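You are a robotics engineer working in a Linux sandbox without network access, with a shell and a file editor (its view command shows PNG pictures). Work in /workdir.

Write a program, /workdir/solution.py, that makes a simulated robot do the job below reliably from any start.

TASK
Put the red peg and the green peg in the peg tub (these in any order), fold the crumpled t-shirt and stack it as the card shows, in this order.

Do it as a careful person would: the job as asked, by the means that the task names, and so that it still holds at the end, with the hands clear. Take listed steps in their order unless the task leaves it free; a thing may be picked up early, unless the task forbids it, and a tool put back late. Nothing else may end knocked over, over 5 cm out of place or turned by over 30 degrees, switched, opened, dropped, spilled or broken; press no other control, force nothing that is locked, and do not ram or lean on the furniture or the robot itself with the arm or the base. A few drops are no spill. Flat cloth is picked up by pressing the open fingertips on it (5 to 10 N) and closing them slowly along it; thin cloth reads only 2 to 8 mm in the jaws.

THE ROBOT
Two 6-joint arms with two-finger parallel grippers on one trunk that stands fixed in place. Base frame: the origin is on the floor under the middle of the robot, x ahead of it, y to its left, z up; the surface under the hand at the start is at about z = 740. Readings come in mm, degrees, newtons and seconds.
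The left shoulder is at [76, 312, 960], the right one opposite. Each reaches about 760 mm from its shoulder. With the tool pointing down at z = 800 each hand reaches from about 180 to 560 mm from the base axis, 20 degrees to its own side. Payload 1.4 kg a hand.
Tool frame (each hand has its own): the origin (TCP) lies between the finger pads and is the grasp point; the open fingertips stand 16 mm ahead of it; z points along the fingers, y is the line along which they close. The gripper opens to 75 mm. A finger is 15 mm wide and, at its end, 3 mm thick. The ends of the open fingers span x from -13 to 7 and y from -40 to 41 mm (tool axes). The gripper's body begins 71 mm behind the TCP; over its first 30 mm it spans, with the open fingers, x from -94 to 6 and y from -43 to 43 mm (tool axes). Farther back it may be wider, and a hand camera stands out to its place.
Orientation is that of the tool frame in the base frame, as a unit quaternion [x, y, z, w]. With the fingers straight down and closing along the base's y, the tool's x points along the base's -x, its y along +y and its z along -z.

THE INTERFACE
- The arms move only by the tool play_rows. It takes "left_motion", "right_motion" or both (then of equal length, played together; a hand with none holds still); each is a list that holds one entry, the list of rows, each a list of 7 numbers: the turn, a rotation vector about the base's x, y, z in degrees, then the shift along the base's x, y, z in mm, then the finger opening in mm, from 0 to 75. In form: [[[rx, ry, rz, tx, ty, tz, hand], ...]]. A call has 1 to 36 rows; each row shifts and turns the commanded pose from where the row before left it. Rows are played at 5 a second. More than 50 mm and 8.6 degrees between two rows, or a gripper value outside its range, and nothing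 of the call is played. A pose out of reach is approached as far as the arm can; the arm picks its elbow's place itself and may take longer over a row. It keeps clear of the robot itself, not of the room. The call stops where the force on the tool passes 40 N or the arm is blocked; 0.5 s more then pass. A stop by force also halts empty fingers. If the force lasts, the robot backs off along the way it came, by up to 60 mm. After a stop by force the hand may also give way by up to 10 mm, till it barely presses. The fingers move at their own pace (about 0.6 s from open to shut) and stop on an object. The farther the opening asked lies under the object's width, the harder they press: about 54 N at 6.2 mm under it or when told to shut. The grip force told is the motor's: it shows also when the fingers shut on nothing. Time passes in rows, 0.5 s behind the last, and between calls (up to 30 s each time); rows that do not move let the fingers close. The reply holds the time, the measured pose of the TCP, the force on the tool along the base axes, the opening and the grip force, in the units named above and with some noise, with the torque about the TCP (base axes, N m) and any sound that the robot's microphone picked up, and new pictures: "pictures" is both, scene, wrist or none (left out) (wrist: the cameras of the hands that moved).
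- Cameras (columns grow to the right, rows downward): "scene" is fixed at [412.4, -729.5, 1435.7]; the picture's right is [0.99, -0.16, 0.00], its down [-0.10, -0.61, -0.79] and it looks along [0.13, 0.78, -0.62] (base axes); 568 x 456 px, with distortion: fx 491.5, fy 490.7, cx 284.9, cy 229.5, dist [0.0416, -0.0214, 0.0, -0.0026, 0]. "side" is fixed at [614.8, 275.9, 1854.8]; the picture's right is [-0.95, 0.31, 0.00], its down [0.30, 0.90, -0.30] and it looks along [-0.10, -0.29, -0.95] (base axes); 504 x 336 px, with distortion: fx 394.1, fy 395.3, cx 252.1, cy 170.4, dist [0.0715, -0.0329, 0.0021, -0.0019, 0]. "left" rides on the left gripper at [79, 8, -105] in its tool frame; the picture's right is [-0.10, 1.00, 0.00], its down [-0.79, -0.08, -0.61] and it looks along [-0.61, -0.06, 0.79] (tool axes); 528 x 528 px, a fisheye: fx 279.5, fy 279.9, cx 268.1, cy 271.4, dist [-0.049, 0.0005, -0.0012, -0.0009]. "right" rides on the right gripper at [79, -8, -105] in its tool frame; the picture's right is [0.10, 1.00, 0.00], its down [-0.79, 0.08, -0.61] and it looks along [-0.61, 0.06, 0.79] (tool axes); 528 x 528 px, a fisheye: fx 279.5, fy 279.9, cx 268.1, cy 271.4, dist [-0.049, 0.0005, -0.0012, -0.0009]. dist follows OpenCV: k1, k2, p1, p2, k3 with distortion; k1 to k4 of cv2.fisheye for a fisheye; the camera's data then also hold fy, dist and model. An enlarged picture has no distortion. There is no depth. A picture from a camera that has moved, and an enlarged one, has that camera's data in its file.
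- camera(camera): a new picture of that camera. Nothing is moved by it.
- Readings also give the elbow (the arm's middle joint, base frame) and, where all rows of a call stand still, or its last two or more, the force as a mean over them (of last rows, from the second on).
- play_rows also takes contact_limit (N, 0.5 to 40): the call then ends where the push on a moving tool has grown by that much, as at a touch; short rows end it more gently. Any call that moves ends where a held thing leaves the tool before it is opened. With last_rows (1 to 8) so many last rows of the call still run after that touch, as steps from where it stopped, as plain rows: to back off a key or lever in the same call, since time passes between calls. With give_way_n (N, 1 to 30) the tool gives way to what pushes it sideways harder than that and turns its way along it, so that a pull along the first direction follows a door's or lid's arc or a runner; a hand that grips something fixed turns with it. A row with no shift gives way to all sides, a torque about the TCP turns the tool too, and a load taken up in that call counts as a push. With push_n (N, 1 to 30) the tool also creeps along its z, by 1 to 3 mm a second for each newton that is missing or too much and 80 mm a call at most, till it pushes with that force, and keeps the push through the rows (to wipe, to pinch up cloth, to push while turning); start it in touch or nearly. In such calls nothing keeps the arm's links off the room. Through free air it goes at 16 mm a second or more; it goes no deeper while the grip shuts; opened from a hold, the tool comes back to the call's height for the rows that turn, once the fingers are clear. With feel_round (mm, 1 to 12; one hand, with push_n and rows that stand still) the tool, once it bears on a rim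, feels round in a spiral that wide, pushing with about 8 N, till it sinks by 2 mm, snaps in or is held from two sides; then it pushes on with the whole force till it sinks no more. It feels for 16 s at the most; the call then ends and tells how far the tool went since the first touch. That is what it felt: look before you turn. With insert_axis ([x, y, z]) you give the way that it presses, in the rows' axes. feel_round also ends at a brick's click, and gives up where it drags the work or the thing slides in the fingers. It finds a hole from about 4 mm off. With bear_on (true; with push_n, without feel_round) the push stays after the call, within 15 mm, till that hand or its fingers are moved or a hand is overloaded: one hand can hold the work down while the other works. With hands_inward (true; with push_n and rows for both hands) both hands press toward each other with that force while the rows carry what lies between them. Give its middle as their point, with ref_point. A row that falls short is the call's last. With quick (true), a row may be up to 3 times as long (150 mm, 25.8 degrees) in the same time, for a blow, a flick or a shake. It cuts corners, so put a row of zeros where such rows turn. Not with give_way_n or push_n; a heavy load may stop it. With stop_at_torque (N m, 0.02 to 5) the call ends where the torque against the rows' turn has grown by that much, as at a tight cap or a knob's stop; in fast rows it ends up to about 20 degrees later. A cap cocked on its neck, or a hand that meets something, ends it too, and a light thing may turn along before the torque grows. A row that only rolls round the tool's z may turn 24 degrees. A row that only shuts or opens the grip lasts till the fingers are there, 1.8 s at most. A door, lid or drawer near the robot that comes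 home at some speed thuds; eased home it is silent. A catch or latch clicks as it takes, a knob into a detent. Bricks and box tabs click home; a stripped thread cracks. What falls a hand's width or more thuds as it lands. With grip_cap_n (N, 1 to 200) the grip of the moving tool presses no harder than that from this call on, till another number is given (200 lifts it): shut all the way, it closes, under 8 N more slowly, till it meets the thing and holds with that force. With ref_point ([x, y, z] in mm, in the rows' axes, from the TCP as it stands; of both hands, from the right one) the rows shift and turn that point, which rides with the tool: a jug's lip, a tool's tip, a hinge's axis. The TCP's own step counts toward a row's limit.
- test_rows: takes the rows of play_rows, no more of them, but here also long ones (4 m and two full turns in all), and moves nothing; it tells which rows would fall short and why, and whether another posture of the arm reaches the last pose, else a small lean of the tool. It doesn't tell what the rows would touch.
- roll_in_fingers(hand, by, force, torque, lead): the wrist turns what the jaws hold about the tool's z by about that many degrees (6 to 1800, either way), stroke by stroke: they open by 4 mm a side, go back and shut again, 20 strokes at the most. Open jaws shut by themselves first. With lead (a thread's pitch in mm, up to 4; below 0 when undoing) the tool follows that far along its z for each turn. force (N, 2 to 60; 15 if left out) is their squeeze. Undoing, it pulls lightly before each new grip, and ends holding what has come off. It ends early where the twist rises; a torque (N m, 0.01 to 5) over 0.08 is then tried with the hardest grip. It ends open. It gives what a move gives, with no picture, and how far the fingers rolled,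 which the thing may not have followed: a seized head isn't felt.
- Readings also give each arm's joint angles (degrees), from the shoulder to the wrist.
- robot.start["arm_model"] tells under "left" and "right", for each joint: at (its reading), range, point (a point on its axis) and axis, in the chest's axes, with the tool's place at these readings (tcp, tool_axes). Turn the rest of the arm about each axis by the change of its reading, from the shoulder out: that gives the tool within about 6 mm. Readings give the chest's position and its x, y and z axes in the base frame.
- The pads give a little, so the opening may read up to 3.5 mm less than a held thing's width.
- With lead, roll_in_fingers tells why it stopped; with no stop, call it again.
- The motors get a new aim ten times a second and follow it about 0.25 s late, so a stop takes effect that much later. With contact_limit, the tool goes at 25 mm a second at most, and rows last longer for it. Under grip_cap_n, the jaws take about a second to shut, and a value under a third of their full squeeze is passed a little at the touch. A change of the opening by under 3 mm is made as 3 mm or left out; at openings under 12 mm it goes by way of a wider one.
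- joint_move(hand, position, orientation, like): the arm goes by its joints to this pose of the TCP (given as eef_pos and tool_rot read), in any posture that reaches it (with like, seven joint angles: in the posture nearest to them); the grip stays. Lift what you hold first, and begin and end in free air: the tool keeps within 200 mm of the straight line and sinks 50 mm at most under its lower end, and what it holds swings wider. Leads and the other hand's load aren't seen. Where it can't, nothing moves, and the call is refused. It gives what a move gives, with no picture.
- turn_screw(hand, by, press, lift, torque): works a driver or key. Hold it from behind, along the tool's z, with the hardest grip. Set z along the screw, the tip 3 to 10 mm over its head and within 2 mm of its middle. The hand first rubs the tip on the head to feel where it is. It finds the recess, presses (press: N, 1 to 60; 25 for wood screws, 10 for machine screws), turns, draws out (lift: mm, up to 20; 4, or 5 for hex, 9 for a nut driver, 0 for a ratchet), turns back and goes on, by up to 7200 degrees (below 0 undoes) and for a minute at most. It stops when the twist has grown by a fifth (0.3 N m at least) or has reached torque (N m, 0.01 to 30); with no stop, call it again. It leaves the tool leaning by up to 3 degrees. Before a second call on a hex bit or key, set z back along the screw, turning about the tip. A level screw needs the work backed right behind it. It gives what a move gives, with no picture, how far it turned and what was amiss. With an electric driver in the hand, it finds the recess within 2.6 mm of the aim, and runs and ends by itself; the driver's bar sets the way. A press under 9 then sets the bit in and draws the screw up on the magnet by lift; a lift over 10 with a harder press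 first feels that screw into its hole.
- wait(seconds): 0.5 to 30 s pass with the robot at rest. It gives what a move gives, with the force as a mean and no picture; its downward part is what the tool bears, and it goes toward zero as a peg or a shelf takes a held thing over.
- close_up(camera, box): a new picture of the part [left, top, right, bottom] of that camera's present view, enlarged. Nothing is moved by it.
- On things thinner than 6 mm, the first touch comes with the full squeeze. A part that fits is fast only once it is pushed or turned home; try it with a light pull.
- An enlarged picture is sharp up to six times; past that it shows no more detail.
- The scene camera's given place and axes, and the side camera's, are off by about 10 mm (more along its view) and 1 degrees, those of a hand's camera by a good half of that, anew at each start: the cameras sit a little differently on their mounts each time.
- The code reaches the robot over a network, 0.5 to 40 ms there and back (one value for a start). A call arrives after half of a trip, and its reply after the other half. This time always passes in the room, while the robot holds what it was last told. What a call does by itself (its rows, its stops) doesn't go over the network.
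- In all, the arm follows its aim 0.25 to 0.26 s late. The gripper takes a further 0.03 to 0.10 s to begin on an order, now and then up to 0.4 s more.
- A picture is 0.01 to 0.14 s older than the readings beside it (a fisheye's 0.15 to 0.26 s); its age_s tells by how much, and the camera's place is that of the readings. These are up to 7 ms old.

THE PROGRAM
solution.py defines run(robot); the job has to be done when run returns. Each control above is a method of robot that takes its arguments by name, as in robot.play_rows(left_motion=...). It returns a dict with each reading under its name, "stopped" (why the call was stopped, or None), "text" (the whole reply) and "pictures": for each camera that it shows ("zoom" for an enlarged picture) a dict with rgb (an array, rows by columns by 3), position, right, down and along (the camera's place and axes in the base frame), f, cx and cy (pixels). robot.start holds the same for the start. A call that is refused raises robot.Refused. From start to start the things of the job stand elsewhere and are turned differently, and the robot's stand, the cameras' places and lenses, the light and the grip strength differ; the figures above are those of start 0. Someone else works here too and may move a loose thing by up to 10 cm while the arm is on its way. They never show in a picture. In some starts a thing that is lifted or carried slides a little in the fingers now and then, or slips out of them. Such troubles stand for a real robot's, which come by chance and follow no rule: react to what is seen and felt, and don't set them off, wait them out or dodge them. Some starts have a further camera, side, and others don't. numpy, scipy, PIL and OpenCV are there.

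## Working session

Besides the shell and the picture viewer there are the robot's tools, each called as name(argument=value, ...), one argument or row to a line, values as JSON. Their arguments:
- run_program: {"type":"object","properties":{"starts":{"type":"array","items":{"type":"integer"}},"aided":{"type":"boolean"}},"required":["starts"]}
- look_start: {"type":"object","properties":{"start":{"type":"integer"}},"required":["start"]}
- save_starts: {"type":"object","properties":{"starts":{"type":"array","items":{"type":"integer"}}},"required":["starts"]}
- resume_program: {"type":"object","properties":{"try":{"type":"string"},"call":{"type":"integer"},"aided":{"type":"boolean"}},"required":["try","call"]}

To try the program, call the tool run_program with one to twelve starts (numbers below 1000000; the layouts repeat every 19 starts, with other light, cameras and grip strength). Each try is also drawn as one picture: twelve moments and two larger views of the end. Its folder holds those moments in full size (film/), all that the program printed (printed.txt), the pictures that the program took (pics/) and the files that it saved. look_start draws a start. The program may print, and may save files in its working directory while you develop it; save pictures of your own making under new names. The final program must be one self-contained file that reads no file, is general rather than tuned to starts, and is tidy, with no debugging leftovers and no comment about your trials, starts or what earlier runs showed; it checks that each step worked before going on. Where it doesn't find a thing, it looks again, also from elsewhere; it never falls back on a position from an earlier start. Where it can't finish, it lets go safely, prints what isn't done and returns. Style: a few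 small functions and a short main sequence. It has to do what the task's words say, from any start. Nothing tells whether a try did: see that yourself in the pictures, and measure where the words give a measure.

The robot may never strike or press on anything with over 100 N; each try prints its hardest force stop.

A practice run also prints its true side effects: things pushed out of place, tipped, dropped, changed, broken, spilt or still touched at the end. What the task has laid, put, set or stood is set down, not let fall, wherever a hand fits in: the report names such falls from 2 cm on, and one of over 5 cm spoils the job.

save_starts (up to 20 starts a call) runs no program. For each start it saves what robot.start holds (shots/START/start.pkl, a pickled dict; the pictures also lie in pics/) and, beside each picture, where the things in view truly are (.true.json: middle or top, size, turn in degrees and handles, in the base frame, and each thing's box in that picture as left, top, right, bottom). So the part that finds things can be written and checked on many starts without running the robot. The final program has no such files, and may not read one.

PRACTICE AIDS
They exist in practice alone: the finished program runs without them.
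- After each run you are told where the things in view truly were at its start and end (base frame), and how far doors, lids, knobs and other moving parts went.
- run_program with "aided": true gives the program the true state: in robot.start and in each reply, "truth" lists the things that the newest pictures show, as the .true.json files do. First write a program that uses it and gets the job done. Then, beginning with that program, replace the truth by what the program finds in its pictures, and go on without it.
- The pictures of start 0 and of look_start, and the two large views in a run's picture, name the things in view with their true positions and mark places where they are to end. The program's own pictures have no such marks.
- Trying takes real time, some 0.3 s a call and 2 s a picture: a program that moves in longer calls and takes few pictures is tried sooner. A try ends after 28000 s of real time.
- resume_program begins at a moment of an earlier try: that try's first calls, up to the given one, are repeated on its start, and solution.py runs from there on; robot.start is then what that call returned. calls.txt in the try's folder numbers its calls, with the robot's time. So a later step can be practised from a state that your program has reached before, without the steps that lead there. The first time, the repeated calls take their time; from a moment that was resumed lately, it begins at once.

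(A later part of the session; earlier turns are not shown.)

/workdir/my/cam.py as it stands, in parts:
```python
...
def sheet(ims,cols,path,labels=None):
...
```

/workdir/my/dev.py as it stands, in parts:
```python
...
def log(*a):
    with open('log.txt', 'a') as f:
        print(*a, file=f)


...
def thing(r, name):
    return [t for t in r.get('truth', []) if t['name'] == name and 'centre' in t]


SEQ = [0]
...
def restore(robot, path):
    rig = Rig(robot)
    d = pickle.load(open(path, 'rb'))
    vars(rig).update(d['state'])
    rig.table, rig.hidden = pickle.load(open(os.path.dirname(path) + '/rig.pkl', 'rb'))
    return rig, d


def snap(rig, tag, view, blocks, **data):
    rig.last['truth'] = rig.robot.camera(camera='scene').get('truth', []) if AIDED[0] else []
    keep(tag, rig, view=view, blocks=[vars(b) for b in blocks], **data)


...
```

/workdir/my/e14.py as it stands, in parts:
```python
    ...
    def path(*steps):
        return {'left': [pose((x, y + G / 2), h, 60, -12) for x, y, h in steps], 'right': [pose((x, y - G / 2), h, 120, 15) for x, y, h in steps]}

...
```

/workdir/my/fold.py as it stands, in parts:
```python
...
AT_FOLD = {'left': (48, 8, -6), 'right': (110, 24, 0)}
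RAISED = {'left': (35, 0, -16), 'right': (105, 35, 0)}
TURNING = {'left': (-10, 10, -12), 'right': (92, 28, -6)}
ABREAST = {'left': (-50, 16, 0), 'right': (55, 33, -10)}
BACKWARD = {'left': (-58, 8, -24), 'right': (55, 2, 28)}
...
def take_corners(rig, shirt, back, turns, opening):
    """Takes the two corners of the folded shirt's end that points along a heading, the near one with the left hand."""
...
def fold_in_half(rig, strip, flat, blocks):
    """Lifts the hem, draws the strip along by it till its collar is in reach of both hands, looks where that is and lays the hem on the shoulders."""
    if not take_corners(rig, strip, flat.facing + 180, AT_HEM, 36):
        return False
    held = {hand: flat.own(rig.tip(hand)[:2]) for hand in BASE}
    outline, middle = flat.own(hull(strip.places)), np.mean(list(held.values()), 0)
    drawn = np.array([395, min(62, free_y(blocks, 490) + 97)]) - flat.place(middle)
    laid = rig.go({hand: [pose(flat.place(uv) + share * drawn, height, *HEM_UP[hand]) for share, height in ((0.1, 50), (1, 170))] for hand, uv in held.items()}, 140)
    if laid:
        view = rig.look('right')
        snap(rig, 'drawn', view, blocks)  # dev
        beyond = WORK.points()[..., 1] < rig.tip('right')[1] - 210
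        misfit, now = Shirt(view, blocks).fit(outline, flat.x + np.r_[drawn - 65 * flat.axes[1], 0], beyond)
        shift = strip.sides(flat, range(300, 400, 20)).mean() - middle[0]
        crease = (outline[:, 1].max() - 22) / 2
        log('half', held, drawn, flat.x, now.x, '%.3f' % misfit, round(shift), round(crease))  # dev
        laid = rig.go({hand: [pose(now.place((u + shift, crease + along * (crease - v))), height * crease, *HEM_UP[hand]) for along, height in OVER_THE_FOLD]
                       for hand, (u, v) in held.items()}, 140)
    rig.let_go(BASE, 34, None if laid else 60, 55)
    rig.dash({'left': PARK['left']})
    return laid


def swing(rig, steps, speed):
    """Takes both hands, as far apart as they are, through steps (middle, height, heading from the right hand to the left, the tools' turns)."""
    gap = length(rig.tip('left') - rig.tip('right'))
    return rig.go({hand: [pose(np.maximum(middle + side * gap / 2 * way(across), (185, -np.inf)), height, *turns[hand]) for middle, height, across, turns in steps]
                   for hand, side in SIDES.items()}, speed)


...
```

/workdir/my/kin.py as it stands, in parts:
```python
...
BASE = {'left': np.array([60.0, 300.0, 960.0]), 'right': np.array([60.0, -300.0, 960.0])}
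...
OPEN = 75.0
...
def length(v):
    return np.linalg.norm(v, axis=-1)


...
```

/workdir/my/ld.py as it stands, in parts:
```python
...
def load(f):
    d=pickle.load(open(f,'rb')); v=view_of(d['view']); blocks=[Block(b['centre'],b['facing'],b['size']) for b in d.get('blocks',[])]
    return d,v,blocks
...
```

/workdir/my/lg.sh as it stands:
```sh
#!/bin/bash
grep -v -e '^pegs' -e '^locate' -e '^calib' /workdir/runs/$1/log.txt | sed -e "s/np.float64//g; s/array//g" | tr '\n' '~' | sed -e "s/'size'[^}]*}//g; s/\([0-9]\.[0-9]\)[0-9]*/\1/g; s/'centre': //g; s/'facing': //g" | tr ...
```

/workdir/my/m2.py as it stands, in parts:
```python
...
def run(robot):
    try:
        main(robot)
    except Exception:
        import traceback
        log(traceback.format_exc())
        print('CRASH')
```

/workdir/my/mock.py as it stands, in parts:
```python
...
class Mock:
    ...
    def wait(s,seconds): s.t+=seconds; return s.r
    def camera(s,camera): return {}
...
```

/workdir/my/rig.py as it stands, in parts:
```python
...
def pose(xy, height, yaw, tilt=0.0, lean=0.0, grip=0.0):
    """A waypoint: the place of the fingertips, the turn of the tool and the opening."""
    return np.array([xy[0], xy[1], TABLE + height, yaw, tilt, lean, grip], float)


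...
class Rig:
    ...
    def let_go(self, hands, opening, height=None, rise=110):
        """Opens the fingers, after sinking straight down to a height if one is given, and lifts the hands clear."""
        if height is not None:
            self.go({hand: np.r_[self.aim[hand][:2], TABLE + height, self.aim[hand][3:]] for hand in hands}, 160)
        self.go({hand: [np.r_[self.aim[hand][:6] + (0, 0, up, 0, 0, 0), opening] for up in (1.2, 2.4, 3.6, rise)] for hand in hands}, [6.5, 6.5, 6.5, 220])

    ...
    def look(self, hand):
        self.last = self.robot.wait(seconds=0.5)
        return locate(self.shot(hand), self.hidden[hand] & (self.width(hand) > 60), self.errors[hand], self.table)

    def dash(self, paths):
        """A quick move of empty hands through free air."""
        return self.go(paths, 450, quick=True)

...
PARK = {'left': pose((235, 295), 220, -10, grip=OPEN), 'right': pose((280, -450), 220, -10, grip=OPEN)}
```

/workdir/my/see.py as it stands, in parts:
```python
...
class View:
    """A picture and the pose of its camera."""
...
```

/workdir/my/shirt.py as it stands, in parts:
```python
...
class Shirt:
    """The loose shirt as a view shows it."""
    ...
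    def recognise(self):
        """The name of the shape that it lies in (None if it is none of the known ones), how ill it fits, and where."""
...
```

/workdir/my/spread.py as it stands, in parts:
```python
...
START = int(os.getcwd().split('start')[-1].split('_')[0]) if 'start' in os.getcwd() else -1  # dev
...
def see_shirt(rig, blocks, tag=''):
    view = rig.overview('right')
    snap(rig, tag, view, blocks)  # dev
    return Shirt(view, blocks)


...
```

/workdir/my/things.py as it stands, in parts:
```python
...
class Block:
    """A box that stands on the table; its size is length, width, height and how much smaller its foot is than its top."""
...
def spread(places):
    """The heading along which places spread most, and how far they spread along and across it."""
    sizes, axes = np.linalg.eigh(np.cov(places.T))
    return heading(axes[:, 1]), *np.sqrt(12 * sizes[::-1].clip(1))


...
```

View /workdir/my/a.png

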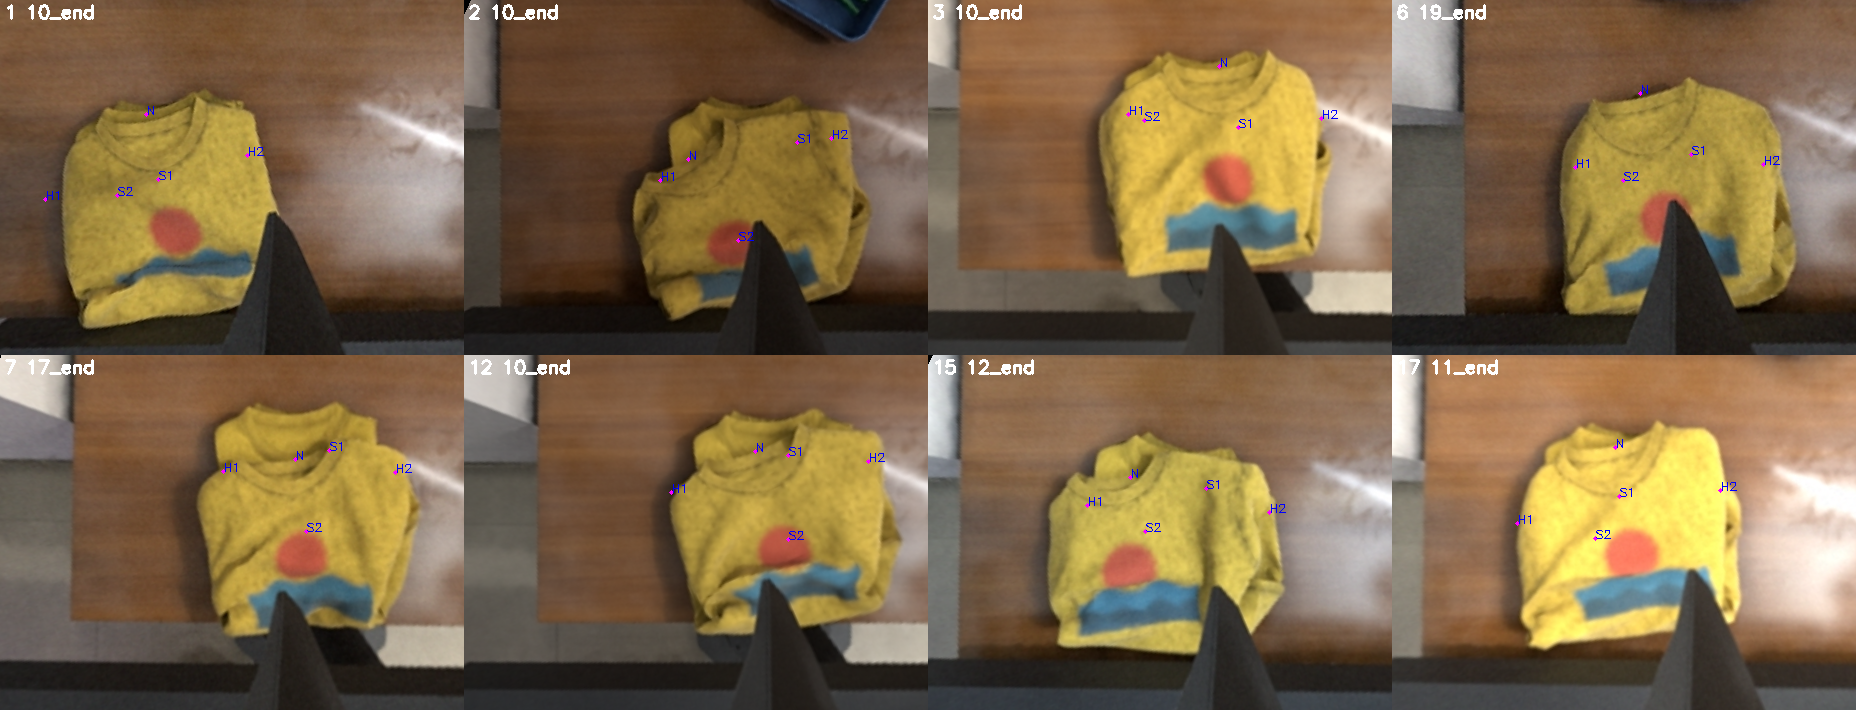

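```bash
cd /workdir; cat my/coll.py my/st9.py; python3 - <<'E'
import glob,subprocess,os
fs=[]
for s in (0,1,2,3,4,6,7,8,11,12,15,17):
    r=f'runs/037_start{s}/'
    fs+=[sorted(glob.glob(r+'k*_packet.pkl'))[-1]]
subprocess.run(['python3','my/show.py','0.8','4',*fs],env={**os.environ,'H':'20','G':'(205,-350),(485,-30)'})
E
for s in 0 1 2 3 4 6 7 8 11 12 15 17; do my/lg.sh 037_start$s 250 | grep -A4 -B1 -E '^half' | grep -E '^half|^##|^  \[' | sed -n '1,3p' | cut -c1-200; my/lg.sh 037_start$s 250 | grep -E '^## .* packet' | cut -c1-200; done
```

```text
exec(open('/workdir/my/c6.py').read().split("if __name__")[0])
_d=np.load('/workdir/my/caps2.npz'); X=_d['x'].reshape(-1,7).copy(); F=_d['F']
X[0]=(0,18,0,-25,25,-80,8); X[1]=(0,-18,0,-25,-25,-80,8)
X=np.r_[X,[[-80,-28,-102,-80,28,-102,15],[-9,-28,-102,-9,28,-102,15],[79,0,-130,79,0,-135,18]]]; F=np.r_[F,0,0,0]
def caps_of(hand,p):
    M=frames(hand,p)[F]
    return [np.einsum('cij,cj->ci',M,np.c_[q,np.ones(len(q))]) for q in (X[:,:3],X[:,3:6])]
def cgap(a,b): return (segd(a[0][:,None],a[1][:,None],b[0][None],b[1][None])-X[:,6][:,None]-X[:,6][None]).min()
def gap(L,R): return cgap(caps_of('left',L),caps_of('right',R))
def P(xy,h,yaw,tilt=0,lean=0): return np.array([xy[0],xy[1],TABLE+h,yaw,tilt,lean,0.])
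def sl(hand,p): return slack(hand,p[:3],tool(*p[3:6]))
import sys; sys.path.insert(0,"/workdir/my"); from st1 import *
from multiprocessing import Pool
caps=C['caps_of']; X=C['X']; segd=C['segd']
def opts(hand,ranges,spots):
    out=[]
    for y,t,l in itertools.product(*ranges):
        ps=[fixed(hand,P(s[:2],s[2],y,t,l)) for s in spots]
        if min(sl(hand,p) for p in ps)>=1.5 and all(abs(p[5])<13 for p in ps if p[2]<745):
            c=[caps(hand,p) for p in ps]; out.append(((y,t,l),np.array([q[0] for q in c]),np.array([q[1] for q in c])))
    return out
def search(a):
    nm,LS,RS,lo,ro=a
    Ls=opts('left',lo,LS); Rs=opts('right',ro,RS); res=[]
    for l in Ls:
        for r in Rs:
            g=(segd(l[1][:,:,None],l[2][:,:,None],r[1][:,None],r[2][:,None])-X[:,6][:,None]-X[:,6][None]).min((1,2))
            res.append((round(g.min()),l[0],r[0],np.int32(g).tolist()))
    return nm,sorted(res,key=lambda r:-min(r[0],36)+(abs(r[1][1])+abs(r[2][1]))/6+(abs(r[1][2])+abs(r[2][2]))/3)[:5]
def pairs(hs,ys,G,x=372): return [[(x-s*G/2,y+s*dy,h) for h in hs for y in ys for dy in (-10,10)] for s in (1,-1)]
if __name__=='__main__':
  for nm,out in Pool(2).imap(search,[('hem',*pairs((0,85),(-130,-205),150),((-150,-135,-120,-105),range(0,33,8),(0,6,12)),((-75,-60,-45),range(-24,9,8),(0,-6,6))),
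     ('fold',*pairs((0,85),(-75,-110),155),((30,38,46,54),range(-8,33,8),(0,-6,-12)),((105,112,120,128),range(0,33,8),(0,6,12))),
     ('raised',*pairs((180,260),(-95,-130),155),((15,30,45),range(-8,33,8),(0,-10,-20,-30)),((90,105,120,135),range(0,41,10),(0,-10,-20,10))),
     ('hem up',[(297,95,170),(297,-60,195),(297,-90,195),(297,-100,90)],[(447,95,170),(447,-60,195),(447,-90,195),(447,-100,90)],((-135,-120),range(-16,25,8),(0,10,20,30)),((-75,-60,-45),range(-32,9,8),(0,10,20))),
     ('hem over',[(297,-215,110),(297,-275,25),(297,-275,80)],[(447,-215,110),(447,-275,25),(447,-275,80)],((-135,-120),range(0,41,8),(0,10,20,30)),((-75,-60,-45),range(-16,9,8),(0,10,20)))]):
    print(nm)
    for r in out: print('   ',r)
## 9 drawn t=222.3 open 0.4 top 932.0 [[377, 63, 923], [428, 56, 925], [350, -156, 770], [351, -163, 746], [346, -249, 742]]
half {'left': ([-44.6,   6.2]), 'right': ([81.8,  5.4])} [-17.9 147.9] [ 365.  -290.4  -98.1] [ 357.3 -102.7  -94.8] 0.1 -9 183
  [226.2|2342] l [ 294 -240  764] e[2 3 2 0 0 0] F[-5 10  1] w3.6 f54 r [ 419 -256  763] e[ 1 -2  1  0  0  0] F[-1  0  2] w2.0 f54
## 10 packet t=233.1 open 0.2 top 794.0 [[342, -290, 771], [374, -291, 763], [348, -183, 762], [351, -167, 745], [348, -253, 742]]
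## 8 drawn t=220.3 open 0.4 top 915.0 [[341, 75, 899], [423, 59, 902], [345, -194, 766], [381, -166, 745], [366, -280, 742]]
half {'left': ([-81.3,  12.7]), 'right': ([80.4,  2.5])} [-20.2 171.9] [ 380.7 -314.5  -99.7] [368.3 -75.7 -92.5] 0.0 10 204
  [224.1|2328] l [ 290 -250  768] e[1 1 4 0 0 0] F[ 2 -3  2] w1.9 f59 r [ 452 -268  766] e[1 1 2 0 0 0] F[1 0 2] w1.9 f59
## 9 packet t=231.2 open 0.2 top 788.0 [[321, -265, 750], [405, -287, 750], [342, -211, 757], [382, -173, 745], [362, -284, 742]]
## 8 drawn t=214.8 open 0.4 top 923.0 [[341, 72, 905], [428, 58, 897], [341, -192, 757], [380, -144, 757], [357, -262, 742]]
half {'left': ([-51.3,  11.3]), 'right': ([88.3, 10.8])} [-22.2 187.5] [ 368.2 -334.   -98.6] [358.2 -90.4 -83.8] 0.0 -15 196
  [218.8|2128] l [ 314 -260  769] e[4 2 5 0 0 0] F[ 4 -9 -1] w7.0 f7 r [ 449 -245  767] e[-1  2  3  0  0  0] F[-1  0  2] w2.1 f52
## 9 packet t=225.6 open 0.2 top 784.0 [[321, -310, 746], [407, -301, 752], [337, -195, 748], [383, -151, 754], [356, -263, 742]]
## 8 drawn t=208.1 open 0.4 top 917.0 [[362, 63, 900], [428, 48, 917], [369, -184, 769], [392, -165, 746], [370, -273, 742]]
half {'left': ([-82.6,  10.9]), 'right': ([63.9,  1.1])} [  5.3 156.3] [ 366.7 -302.3  -98.9] [382.6 -74.6 -94.6] 0.0 5 206
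  [212.0|2201] l [ 296 -252  772] e[ 5  2  7 -1  0  0] F[  6 -10  -1] w2.0 f53 r [ 435 -274  768] e[0 2 3 0 0 0] F[-4  0  1] w3.2 f54
## 9 packet t=218.9 open 0.2 top 785.0 [[321, -292, 753], [379, -316, 742], [365, -192, 766], [389, -171, 745], [359, -276, 742]]
## 10 drawn t=251.7 open 0.3 top 920.0 [[339, 75, 885], [449, 54, 903], [328, -156, 765], [389, -154, 746], [357, -252, 742]]
half {'left': ([-62.6,  20.6]), 'right': ([64.5, 22.5])} [ -2.3 201.3] [ 366.1 -330.2  -99. ] [345.6 -60.4 -93.7] 0.0 -9 205
  [255.4|2401] l [ 265 -229  770] e[2 0 5 0 0 0] F[-4 11  1] w4.0 f21 r [ 392 -234  767] e[ 2  1  3  0 -1  0] F[ 5  0 -1] w1.6 f53
## 11 packet t=262.4 open 0.2 top 805.0 [[286, -218, 772], [397, -235, 766], [323, -168, 761], [384, -158, 746], [361, -260, 742]]
## 17 drawn t=451.4 open 0.4 top 909.0 [[323, 85, 909], [445, 59, 901], [346, -188, 759], [400, -179, 749], [391, -288, 742]]
half {'left': ([-80.5,  11. ]), 'right': ([70.8,  4.8])} [-19.  191.2] [ 381.2 -333.7 -100.5] [387.9 -88.5 -92.1] 0.0 -10 202
  [455.5|3531] l [ 296 -265  776] e[ 5 -3 12 -1 -1  1] F[ 2 -6  2] w2.2 f57 r [ 446 -271  768] e[4 4 3 0 0 0] F[-2  2  2] w1.7 f57
## 18 packet t=462.3 open 0.2 top 786.0 [[310, -263, 780], [433, -295, 753], [344, -201, 751], [398, -192, 748], [393, -297, 742]]
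## 15 drawn t=351.0 open 0.3 top 923.0 [[378, 27, 910], [388, 58, 909], [332, -199, 764], [401, -163, 745], [399, -265, 742]]
half {'left': ([-53.1,   9.7]), 'right': ([57.3,  0.6])} [ 28.7 173.2] [ 360.2 -321.   -91.1] [369.3 -92.  -86.3] 0.0 -11 199
  [354.9|3115] l [ 319 -267  770] e[2 1 6 0 0 0] F[-4 10  2] w2.0 f51 r [ 426 -268  766] e[-1  2  2  0  0  0] F[-5  1  2] w1.7 f51
## 16 packet t=361.7 open 0.2 top 785.0 [[349, -297, 742], [376, -293, 745], [330, -210, 760], [398, -167, 745], [399, -268, 742]]
## 8 drawn t=203.2 open 0.4 top 922.0 [[356, 75, 895], [450, 55, 906], [354, -175, 757], [386, -172, 747], [361, -276, 742]]
half {'left': ([-69.4,   7.6]), 'right': ([65.9,  8.7])} [ -6.7 183.1] [ 374.5 -326.2  -98. ] [340.2 -70.9 -90.2] 0.0 -5 207
  [207.3|2189] l [ 267 -262  773] e[2 0 8 0 0 0] F[-4 11  2] w3.8 f10 r [ 402 -261  768] e[ 3 -1  3  0  0  0] F[-1  1  1] w1.8 f58
## 9 packet t=214.4 open 0.2 top 792.0 [[313, -307, 753], [392, -285, 745], [350, -188, 757], [382, -179, 747], [369, -282, 742]]
## 8 drawn t=200.5 open 0.4 top 937.0 [[322, 67, 907], [449, 61, 892], [277, -161, 767], [359, -147, 746], [318, -258, 742]]
half {'left': ([-41.2,   2.5]), 'right': ([94. , 13.9])} [-13.3 165.7] [ 354.5 -305.1  -97.7] [338.2 -66.5 -98.8] 0.0 -25 207
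  [204.3|2014] l [ 245 -249  762] e[ 2  2 -3  0  0  0] F[-3 12  1] w5.6 f38 r [ 379 -257  760] e[ 0  2 -5  0 -1  0] F[-1  0  3] w1.2 f55
## 9 packet t=211.1 open 0.2 top 796.0 [[230, -253, 773], [366, -273, 771], [277, -170, 766], [358, -149, 746], [319, -259, 742]]
## 8 drawn t=205.6 open 0.4 top 924.0 [[375, 56, 909], [396, 58, 910], [314, -193, 768], [396, -148, 746], [364, -263, 742]]
half {'left': ([-61.6,   8.1]), 'right': ([57.4, -1.3])} [ 16.9 164.6] [ 356.4 -313.1  -96.4] [373.6 -77.  -94.6] 0.0 -1 204
  [209.3|2016] l [ 298 -253  765] e[1 3 1 0 0 0] F[-3  8  1] w3.2 f57 r [ 415 -271  766] e[1 3 1 0 0 0] F[1 0 1] w1.7 f57
## 9 packet t=216.3 open 0.2 top 787.0 [[313, -287, 742], [358, -295, 742], [304, -201, 758], [391, -154, 745], [357, -267, 742]]
## 10 drawn t=237.2 open 0.3 top 913.0 [[383, 25, 911], [422, 61, 902], [343, -200, 771], [422, -168, 745], [390, -261, 742]]
half {'left': ([-47.3,  20.7]), 'right': ([61.4,  4.9])} [ 61.4 187.4] [ 336.8 -327.8  -87.1] [379.3 -75.2 -88.4] 0.0 -9 201
  [240.9|2386] l [ 330 -245  770] e[ 2 -2  6  0  0  0] F[-4 10  2] w4.2 f8 r [ 436 -253  768] e[-1  2  4  0  0  0] F[-4  1  2] w2.5 f51
## 11 packet t=247.7 open 0.2 top 793.0 [[361, -284, 748], [411, -291, 769], [346, -214, 756], [423, -172, 745], [389, -262, 743]]
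## 9 drawn t=211.0 open 0.4 top 914.0 [[348, 79, 906], [434, 65, 901], [322, -185, 756], [391, -151, 746], [386, -273, 742]]
half {'left': ([-83.4,  12.3]), 'right': ([62.2, 17. ])} [ 27.4 194.4] [ 357.  -332.7  -96. ] [388.2 -74.6 -93. ] 0.0 2 208
  [214.8|2220] l [ 296 -257  772] e[-1  2  6  0  0  0] F[-4 13  1] w1.1 f58 r [ 445 -259  770] e[2 2 5 0 0 0] F[-3  0  1] w2.2 f58
## 10 packet t=221.8 open 0.2 top 784.0 [[322, -270, 756], [411, -290, 744], [322, -186, 755], [392, -154, 746], [384, -275, 742]]
```

View /workdir/my/a.png

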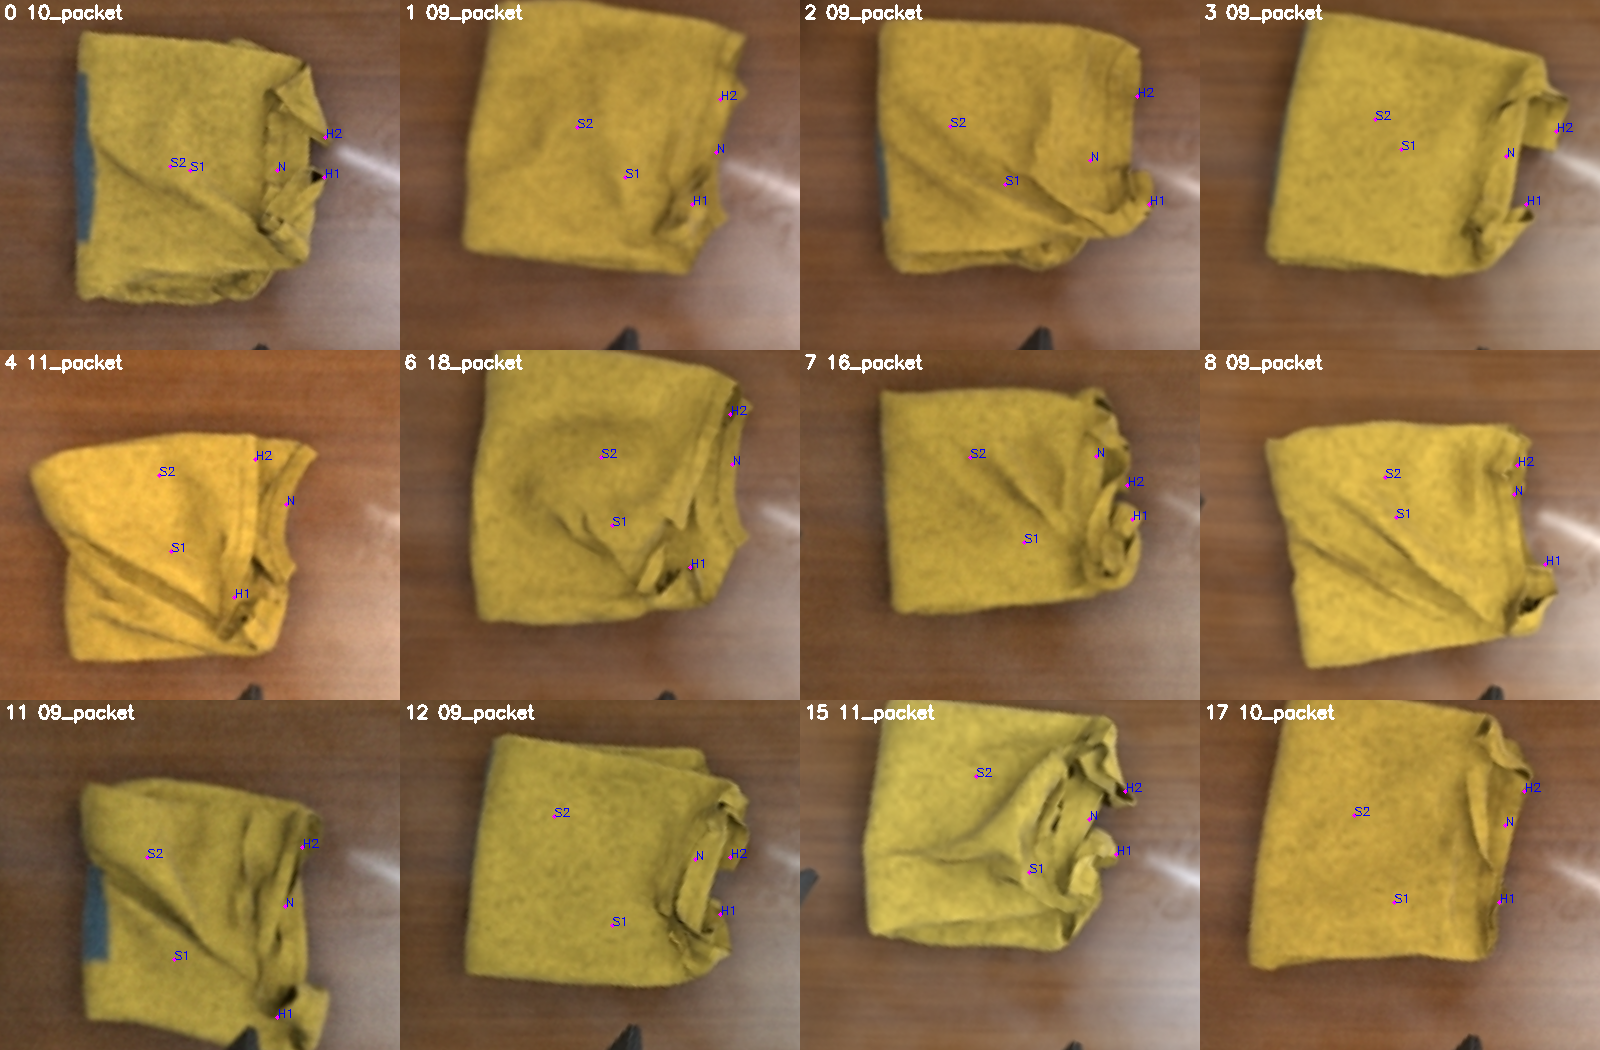

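```bash
cd /workdir; for s in 3 1; do grep -E '^## ' runs/037_start$s/log.txt | cut -c1-40 | tail -6; grep -nE ' 19[0-9]\.| 20[0-9]\.' runs/037_start$s/calls.txt | cut -c1-110 | head -16; done; head -5 runs/037_start3/calls.txt
```

```text
## 6 strip t=185.0 open 0.53 top 777.0 [
## 7 strip t=197.7 open 0.51 top 776.0 [
## 8 drawn t=208.1 open 0.43 top 917.0 [
## 9 packet t=218.9 open 0.27 top 785.0 
## 10 end t=239.6 open 0.36 top 813.0 [[
## 11 end t=244.2 open 0.36 top 813.0 [[
124:124 191.0 s play_rows
125:125 193.4 s play_rows
126:126 195.3 s play_rows
127:127 196.7 s play_rows
128:128 197.7 s wait
129:129 197.8 s camera
130:130 198.0 s camera
131:131 200.6 s play_rows
132:132 201.5 s play_rows
133:133 202.9 s play_rows
134:134 204.6 s play_rows
135:135 207.1 s play_rows
136:136 208.1 s wait
137:137 208.2 s camera
138:138 208.4 s camera
## 6 strip t=193.2 open 0.56 top 774.0 [
## 7 strip t=205.4 open 0.54 top 774.0 [
## 8 drawn t=220.3 open 0.47 top 915.0 [
## 9 packet t=231.2 open 0.28 top 788.0 
## 10 end t=252.4 open 0.34 top 836.0 [[
## 11 end t=257.4 open 0.34 top 836.0 [[
114:114 190.9 s play_rows
115:115 192.2 s play_rows
116:116 193.2 s wait
117:117 193.3 s camera
118:118 193.5 s camera
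119:119 194.2 s play_rows
120:120 194.3 s test_rows
121:121 195.6 s play_rows
122:122 197.4 s play_rows
123:123 199.2 s play_rows
124:124 201.3 s play_rows
125:125 203.0 s play_rows
126:126 204.4 s play_rows
127:127 205.4 s wait
128:128 205.4 s camera
129:129 205.6 s camera
1 2.6 s play_rows
2 4.2 s play_rows
3 4.2 s camera
4 4.3 s camera
5 5.9 s play_rows
```

```bash
cd /workdir; sed -i 's/np.array(\[395, min/np.array([415, min/; s/max() - 22) \/ 2/max() - 36) \/ 2/' my/fold.py; cat > my/x0.py <<'E'


def load_look(path):
    d = pickle.load(open(path, 'rb'))
    view = View.__new__(View)
    vars(view).update(d['view'])
    blocks = [Block(b['centre'], b['facing'], b['size']) for b in d['blocks']]
    return Shirt(view, blocks), blocks


def peek(rig, tag):
    r = rig.robot.camera(camera='scene')
    t = thing(r, 'yellow t-shirt')
    from PIL import Image
    SEQ[0] += 1
    Image.fromarray(r['pictures']['scene']['rgb']).save('p%02d_%s.png' % (SEQ[0], tag))
    if t:
        t = t[0]
        c = np.array(t['own_corners'] + [t['neck']])
        log('##', tag, 't=%.1f' % rig.last['time_s'], 'top', t['top_z'], c.astype(int).tolist(), 'H-H %d S-S %d' % (length(c[0] - c[1]), length(c[2] - c[3])))


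def end_views(rig, blocks):
    pile = blocks[0]
    rig.dash(PARK)
    peek(rig, 'end')
    rig.dash({'left': pose((pile.centre[0] + 75, pile.centre[1] + 10), 300, 0, -15, 0, OPEN)})
    snap(rig, 'end', rig.look('left'), blocks)
    log(thing(rig.last, 'yellow t-shirt'))


def run(robot):
    try:
        main(robot)
    except Exception:
        import traceback
        log(traceback.format_exc())
        print('CRASH')
E
cat > my/x1.py <<'E'


def main(robot):
    r, a, b = {3: ('037_start3', 'k05_look', 'k07_strip'), 1: ('037_start1', 'k05_look', 'k07_strip')}[START]
    rig, d = restore(robot, f'/workdir/runs/{r}/{b}.pkl')
    shirt, blocks = load_look(f'/workdir/runs/{r}/{a}.pkl')
    flat = shirt.recognise()[2]
    strip, blocks = load_look(f'/workdir/runs/{r}/{b}.pkl')
    fold_in_half(rig, strip, flat, blocks)
    shirt = see_shirt(rig, blocks, 'packet')
    take_corners(rig, shirt, 90, AT_FOLD, 44)
    snap(rig, 'held', rig.look('right'), blocks)
    start = (rig.aim['left'][:2] + rig.aim['right'][:2]) / 2
    for h, dy in ((80, -10), (140, -20), (175, -50), (260, -60)):
        swing(rig, [(start + (0, dy), h, 180, AT_FOLD if h < 100 else RAISED)], 240)
        peek(rig, 'h%d' % h)
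    for i in range(3):
        rig.last = robot.wait(seconds=0.5 + i)
        peek(rig, 'hang')
E
cat my/build.sh; cat > my/mkx.sh <<'E'
#!/bin/bash
cd /workdir/my; ./build.sh my/kin.py my/see.py my/rig.py my/things.py my/pegs.py my/shirt.py my/spread.py my/fold.py my/dev.py my/x0.py my/$1.py; python3 -m pyflakes ../solution.py 2>/dev/null; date
E
chmod +x my/mkx.sh; my/mkx.sh x1
```

```text
#!/bin/bash
cd /workdir; cat "$@" > solution.py; python3 -c "import ast;ast.parse(open('solution.py').read())"; date
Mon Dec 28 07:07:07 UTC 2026
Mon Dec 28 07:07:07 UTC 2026
```

resume_program(
  try="037_start3",
  call=130,
  aided=true,
)

```text
start 3: the program ran to its end; ended at 237 s after 36 calls; force stops 0; side effects: school tee is still touched; picture: runs/038_start3/film.png
truly, at the start (base frame, mm): red peg middle [661.0, 269.0, 747.0], turned 1.0 degrees; peg tub top [607.0, 151.0, 744.0], turned -76.0 degrees; green peg middle [460.0, -35.0, 747.0], turned -133.0 degrees; yellow t-shirt middle [430.0, -224.0, 768.0], its own corners (two of the hem, then the upper outer ends) [[395.0, -268.0, 741.0], [365.0, -157.0, 742.0], [359.0, -162.0, 742.0], [469.0, -259.0, 741.0]], the middle of its top edge [497.0, -191.0, 745.0], 19% lying open; folded yellow t-shirt middle [336.0, 130.0, 771.0], turned -87.0 degrees; folded yellow t-shirt middle [349.0, 125.0, 750.0], turned -89.0 degrees
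truly, at the end (base frame, mm): red peg middle [602.0, 165.0, 751.0], turned -53.0 degrees; peg tub top [607.0, 150.0, 744.0], turned -76.0 degrees; green peg middle [611.0, 142.0, 766.0], turned 123.0 degrees; yellow t-shirt middle [397.0, -160.0, 885.0], its own corners (two of the hem, then the upper outer ends) [[277.0, -178.0, 790.0], [513.0, -209.0, 781.0], [442.0, -173.0, 812.0], [381.0, -165.0, 857.0]], the middle of its top edge [388.0, -142.0, 780.0], 14% lying open; folded yellow t-shirt middle [336.0, 130.0, 771.0], turned -87.0 degrees; folded yellow t-shirt middle [349.0, 125.0, 750.0], turned -89.0 degrees; folding card middle [815.0, -191.0, 873.0], turned -81.0 degrees; peg tub middle [607.0, 150.0, 762.0], turned -76.0 degrees
```

```bash
cd /workdir; my/lg.sh 038_start3 220 | grep -vE '^locate|^can' | tail -32; cat runs/038_start3/calls.txt | sed -n '128,170p' | tr '\n' ';'; cat > my/pk.py <<'E'
import sys,glob,cv2,numpy as np
sys.path.insert(0,'/workdir/my'); import cam
from PIL import Image
box=eval(sys.argv[2]); z=float(sys.argv[3]); fs=[f for p in sys.argv[1].split() for f in sorted(glob.glob(f'/workdir/runs/{p}'))]
cam.sheet([cv2.resize(np.array(Image.open(f).convert('RGB').crop(box)),None,fx=z,fy=z,interpolation=cv2.INTER_CUBIC) for f in fs],int(sys.argv[4]),'/workdir/my/a.png',[f.split('runs/')[1][:3]+' '+f.split('/')[-1][:-4] for f in fs])
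E
python3 my/pk.py '038_start3/p*.png' '(0,0,568,456)' 0.8 4
```

```text
fit flat [ 366.7 -302.3  -98.9] 0.0 False 116016.0
  [200.5|668] l [304  22 868] e[ 3  1 -1  0  0  1] F[-2  5 -1] w36.0 f0 r [ 502 -105  893] e[-2 -3  3  0  0  0] F[-12  -3  -2] w36.0 f0
  [201.6|670] l [310 -83 815] e[-2 -3 -5 -1  0  0] F[-2  2  1] w36.0 f0 r [ 463 -105  814] e[-1 -3 -6  0  0  0] F[-4 -1  0] w36.0 f0
pinch {'left': ([ 311.9,  -80.1,  740. , -115. ,   12. ,    0. ,   36. ]), 'right': ([ 463.9, -101.9,  740. ,  -68. ,   -6. ,    0. ,   36. ])}
  [203.0|675] l [311 -83 749] e[-1 -4  7 -1  0  0] F[ 0 -1  6] w36.0 f0 r [ 466 -101  747] e[2 1 5 0 0 0] F[3 0 4] w36.0 f0
  [204.7|687] l [319 -90 750] e[  7 -10  11  -2  -2   0] F[-1  0  3] w2.4 f54 r [ 464 -101  747] e[ 0  1 10  1  0  0] F[-3 -1  4] w3.2 f54
  [207.3|702] l [342  70 908] e[ 0  2 -2  0  0  0] F[ 1 -2 -2] w2.4 f54 r [482  53 907] e[-4 -3 -3 -1  1  0] F[-10  -6  -2] w2.8 f54
## 1 drawn t=208.3 open 0.4 top 919.0 [[382, 65, 902], [445, 46, 919], [382, -179, 769], [405, -161, 746], [379, -268, 742]]
half {'left': ([-79.6,  12.1]), 'right': ([65.2,  1.1])} [ 23.3 157.3] [ 366.7 -302.3  -98.9] [396.8 -73.5 -95.5] 0.0 3 199
  [212.2|739] l [ 309 -233  770] e[5 3 6 0 0 0] F[ 2 -3  2] w2.4 f54 r [ 447 -260  767] e[0 2 3 0 0 0] F[1 0 1] w2.8 f54
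  [213.8|752] l [ 303 -234  814] e[-1  2 -5  0  0  0] F[ 3 -6  0] w34.4 f0 r [ 448 -261  817] e[ 1  0 -2  0  0  0] F[ 0  0 -2] w34.0 f0
  [215.7|758] l [234 296 954] e[ 0  1 -6  0  0  0] F[ 2 -1  0] w75.2 f0
  [218.3|761] l [234 298 954] e[ 0  3 -6  0  0  0] F[ 0  0 -1] w75.2 f0 r [ 300 -217 1093] e[-1 -2  3  0  0  0] F[1 2 4] w74.8 f0
## 2 packet t=219.3 open 0.2 top 790.0 [[335, -274, 758], [392, -302, 742], [378, -189, 766], [401, -168, 745], [370, -271, 742]]
  [220.9|767] l [291  24 870] e[1 3 0 0 0 0] F[-3  4 -2] w44.4 f0 r [ 520 -110  885] e[-4  6 -5  0  0  0] F[-8 -2 -3] w44.0 f0
  [221.9|768] l [295 -77 819] e[-5  2 -1  0  0  0] F[-4  6  0] w44.4 f0 r [ 481 -113  818] e[-3  3 -2  0  1  0] F[2 0 1] w44.0 f0
pinch {'left': ([299.9, -79.9, 740. ,  48. ,   8. ,  -6. ,  44. ]), 'right': ([ 484.1, -115.9,  740. ,  110. ,   24. ,    0. ,   44. ])}
  [223.2|775] l [300 -84 753] e[ 1 -5 11 -1 -1  0] F[-1  1  5] w44.4 f0 r [ 485 -114  753] e[ 1  2 11  0  0  0] F[1 0 5] w44.0 f1
  [225.0|795] l [308 -92 757] e[  8 -12  14  -3  -2   0] F[-1  2  3] w2.4 f55 r [ 483 -114  752] e[-1  2  9  1  0  0] F[0 0 4] w1.2 f54
## 3 held t=226.0 open 0.2 top 791.0 [[341, -273, 757], [396, -299, 742], [383, -185, 764], [405, -166, 745], [374, -270, 742]]
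  [227.2|822] l [ 304 -104  811] e[ 0  3 -9  0  0  0] F[-1  6 -2] w2.4 f54 r [ 478 -109  815] e[-2 -1 -5  0  1  0] F[-4 -1 -3] w1.2 f54
## h80 t=227.2 top 812.0 [[346, -268, 758], [401, -291, 742], [384, -180, 765], [404, -156, 746], [379, -263, 742]] H-H 61 S-S 36
  [228.5|836] l [ 306 -114  873] e[ 2  3 -7  1  0  0] F[ 1 -1 -1] w2.4 f54 r [ 476 -119  874] e[-2  0 -6  0  1  0] F[ 4  1 -1] w1.2 f54
## h140 t=228.5 top 871.0 [[358, -238, 752], [408, -256, 742], [387, -161, 774], [407, -133, 774], [387, -229, 746]] H-H 54 S-S 34
  [229.6|847] l [ 308 -144  913] e[ 1  3 -2  0  0  0] F[-3  5 -1] w2.4 f54 r [ 474 -148  909] e[-2  0 -6  0  1  0] F[-7 -1 -3] w1.2 f54
## h175 t=229.6 top 911.0 [[352, -227, 747], [403, -239, 742], [388, -171, 787], [407, -141, 802], [384, -216, 745]] H-H 52 S-S 38
  [230.7|855] l [ 308 -157  999] e[-1  0 -1  0  0  0] F[ 4 -6  4] w2.4 f54 r [ 475 -154  994] e[ 1  4 -6  0  1  0] F[-3 -1 -4] w1.2 f54
## h260 t=230.7 top 996.0 [[281, -188, 790], [517, -200, 779], [446, -176, 811], [381, -171, 857], [389, -140, 780]] H-H 236 S-S 79
## hang t=231.9 top 996.0 [[277, -180, 790], [510, -204, 779], [442, -171, 812], [381, -165, 857], [388, -141, 780]] H-H 234 S-S 76
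## hang t=234.2 top 995.0 [[277, -179, 790], [515, -208, 781], [442, -173, 812], [381, -165, 857], [388, -142, 780]] H-H 239 S-S 76
## hang t=237.4 top 995.0 [[277, -178, 790], [513, -209, 781], [442, -173, 812], [381, -165, 857], [388, -142, 780]] H-H 238 S-S 76
128 197.7 s wait;129 197.8 s camera;130 198.0 s camera;131 200.5 s play_rows;132 201.6 s play_rows;133 203.0 s play_rows;134 204.7 s play_rows;135 207.3 s play_rows;136 208.3 s wait;137 208.4 s camera;138 208.6 s camera;139 212.2 s play_rows;140 213.8 s play_rows;141 215.7 s play_rows;142 218.3 s play_rows;143 219.3 s wait;144 219.3 s camera;145 219.6 s camera;146 220.9 s play_rows;147 221.9 s play_rows;148 223.2 s play_rows;149 225.0 s play_rows;150 226.0 s wait;151 226.1 s camera;152 226.2 s camera;153 227.2 s play_rows;154 227.2 s camera;155 228.5 s play_rows;156 228.5 s camera;157 229.6 s play_rows;158 229.7 s camera;159 230.7 s play_rows;160 230.8 s camera;161 231.9 s wait;162 232.0 s camera;163 234.2 s wait;164 234.2 s camera;165 237.4 s wait;166 237.4 s camera;
```

View /workdir/my/a.png

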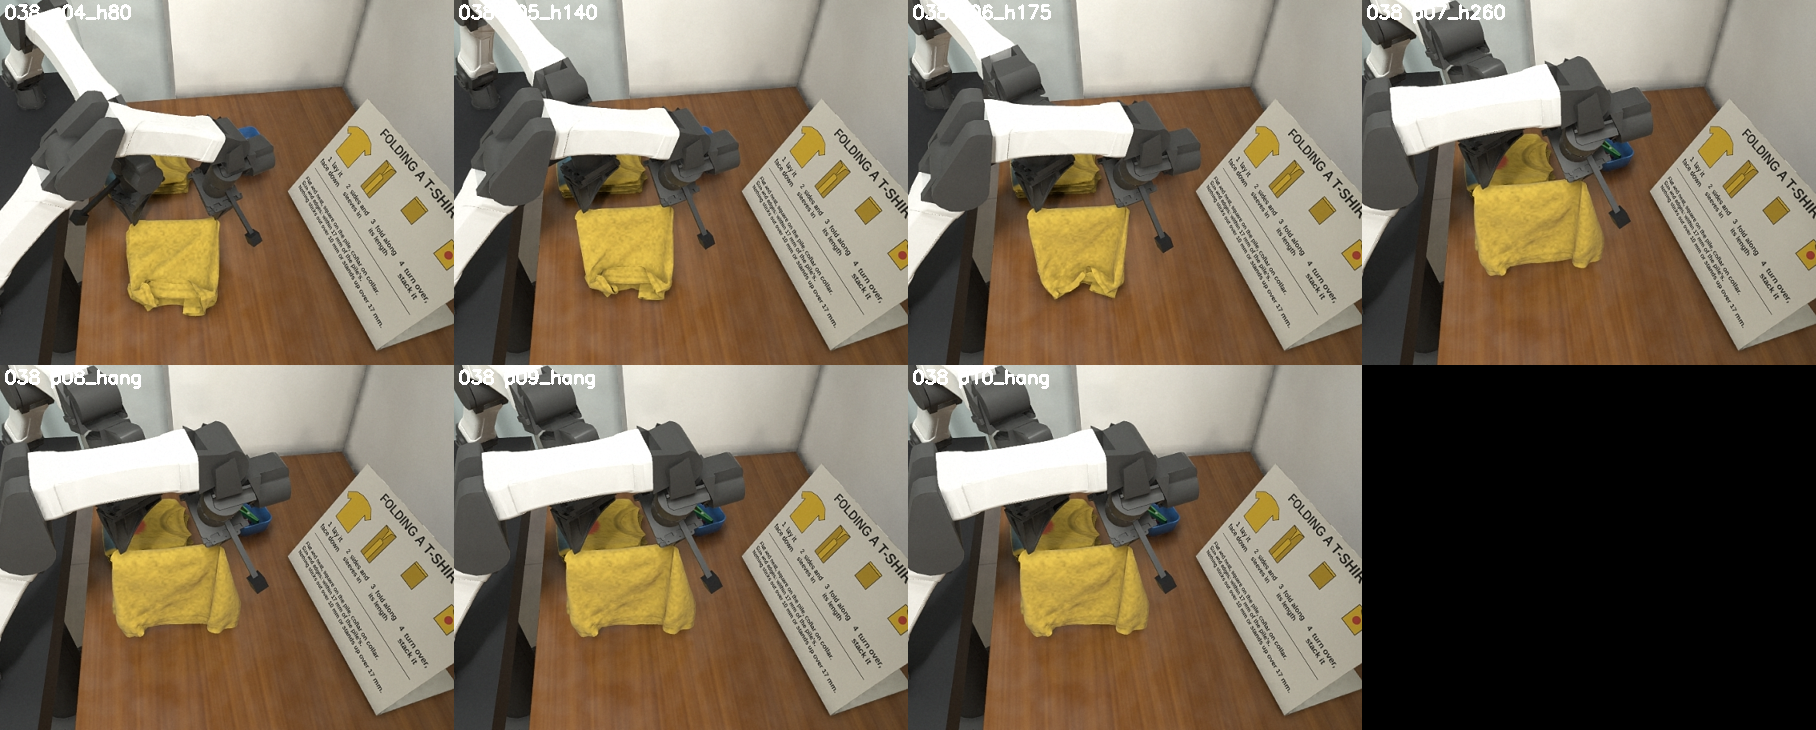

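```bash
cd /workdir; cat > my/x2.py <<'E'

MID = {'left': (-32, 14, -6), 'right': (70, 30, -8)}


def main(robot):
    rig, d = restore(robot, '/workdir/runs/038_start3/k03_held.pkl')
    blocks = [Block(b['centre'], b['facing'], b['size']) for b in d['blocks']]
    pile = blocks[0]
    start, across = (rig.aim['left'][:2] + rig.aim['right'][:2]) / 2, pile.facing + 90
    over = lambda a, l=0: pile.centre + (a, l) @ pile.axes
    log(pile.centre, pile.facing)
    groups = [[(start + (0, 5), 80, 180, AT_FOLD), (start + (-10, 50), 145, 180, RAISED), (over(25, -70), 155, 172, RAISED)],
              [(over(65, 5), 160, across + 55, TURNING)], [(over(140, 20), 170, across + 20, MID)], [(over(215), 180, across, ABREAST)],
              [(over(120), 200, across, ABREAST)], [(over(-10), 180, across, ABREAST)], [(over(-65), 115, across, BACKWARD), (over(-88), 60, across, BACKWARD)]]
    for i, steps in enumerate(groups):
        swing(rig, steps, 180)
        peek(rig, 'g%d' % i)
    rig.let_go(BASE, 34)
    end_views(rig, blocks)
E
cat my/mock.py | head -60; my/mkx.sh x2
```

```text
"""python3 my/mock.py 'expr' view-globs... : dry run of solution.py pieces with saved views"""
import sys,glob,pickle,os
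os.makedirs('/tmp/mock_start16',exist_ok=True); os.chdir('/tmp/mock_start16'); os.system('rm -f *')
C={}; exec(open("/workdir/my/coll.py").read(),C)
exec(open('/workdir/solution.py').read())
def view_of(d):
    v=View.__new__(View); vars(v).update(d); return v
files=[f for p in sys.argv[2:] for f in sorted(glob.glob('/workdir/'+p))]
class Mock:
    def __init__(s):
        s.start=pickle.load(open('/workdir/shots/16/start.pkl','rb')); s.r=dict(s.start); s.t=0
    def play_rows(s,left_motion=None,right_motion=None,**k):
        r=s.r=dict(s.r,stopped=None,text=''); n=len((left_motion or right_motion)[0]); worst=99; where=None
        assert not(left_motion and right_motion) or len(left_motion[0])==len(right_motion[0])
        for i in range(n):
            P={}
            for h,m in (('left',left_motion),('right',right_motion)):
                if m:
                    row=np.array(m[0][i]); lim=3 if k.get('quick') else 1
                    assert length(row[:3])<=8.6*lim and length(row[3:6])<=50*lim and 0<=row[6]<=75,(h,row)
                    r[h+'_eef_pos']=np.array(r[h+'_eef_pos'])+row[3:6]; r[h+'_tool_rot']=(Rot.from_rotvec(row[:3],degrees=True)*Rot.from_quat(r[h+'_tool_rot'])).as_quat(); r[h+'_grip_width']=max(row[6],WIDTH)
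                R=Rot.from_quat(r[h+'_tool_rot']).as_matrix(); tip=r[h+'_eef_pos']+R@TIP
                if m and slack(h,tip,R)<0: r['text']+=' SLACK %s %d %s %.0f'%(h,i,np.int32(tip),slack(h,tip,R))
                y,t,l=Rot.from_matrix(R@tool(0)).as_euler('ZYX',degrees=True); P[h]=np.r_[tip,y,-t,l,0]
            g=C['gap'](P['left'],P['right']); where=(i,np.int32(P['left']),np.int32(P['right'])) if g<worst else where; worst=min(worst,g)
        if worst<32: r['text']+=' GAP %.0f %s %s %s'%(worst,*where)
        s.t+=n/5+.5; r['time_s']=s.t; return r
    def test_rows(s,**k):
        kept,t=dict(s.r),s.t; r=s.play_rows(**k,quick=True); s.r,s.t=kept,t
        return {'text':'fall short' if 'GAP -' in r['text'] else 'ok'}
    def wait(s,seconds): s.t+=seconds; return s.r
    def camera(s,camera): return {}
WIDTH=3
class Done(Exception): pass
def look(self,hand):
    if not files: raise Done
    d=pickle.load(open(files.pop(0),'rb')); return view_of(d['view'])
Rig.look=look; keep=lambda *a,**k:None
robot=Mock(); rig=Rig(robot); rig.dash(PARK)
blocks=[Block((335,381),3,PILE),Block((601,369),-85,TUB)]
try: exec(sys.argv[1])
except Done: pass
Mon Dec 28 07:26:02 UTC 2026
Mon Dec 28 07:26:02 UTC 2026
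```

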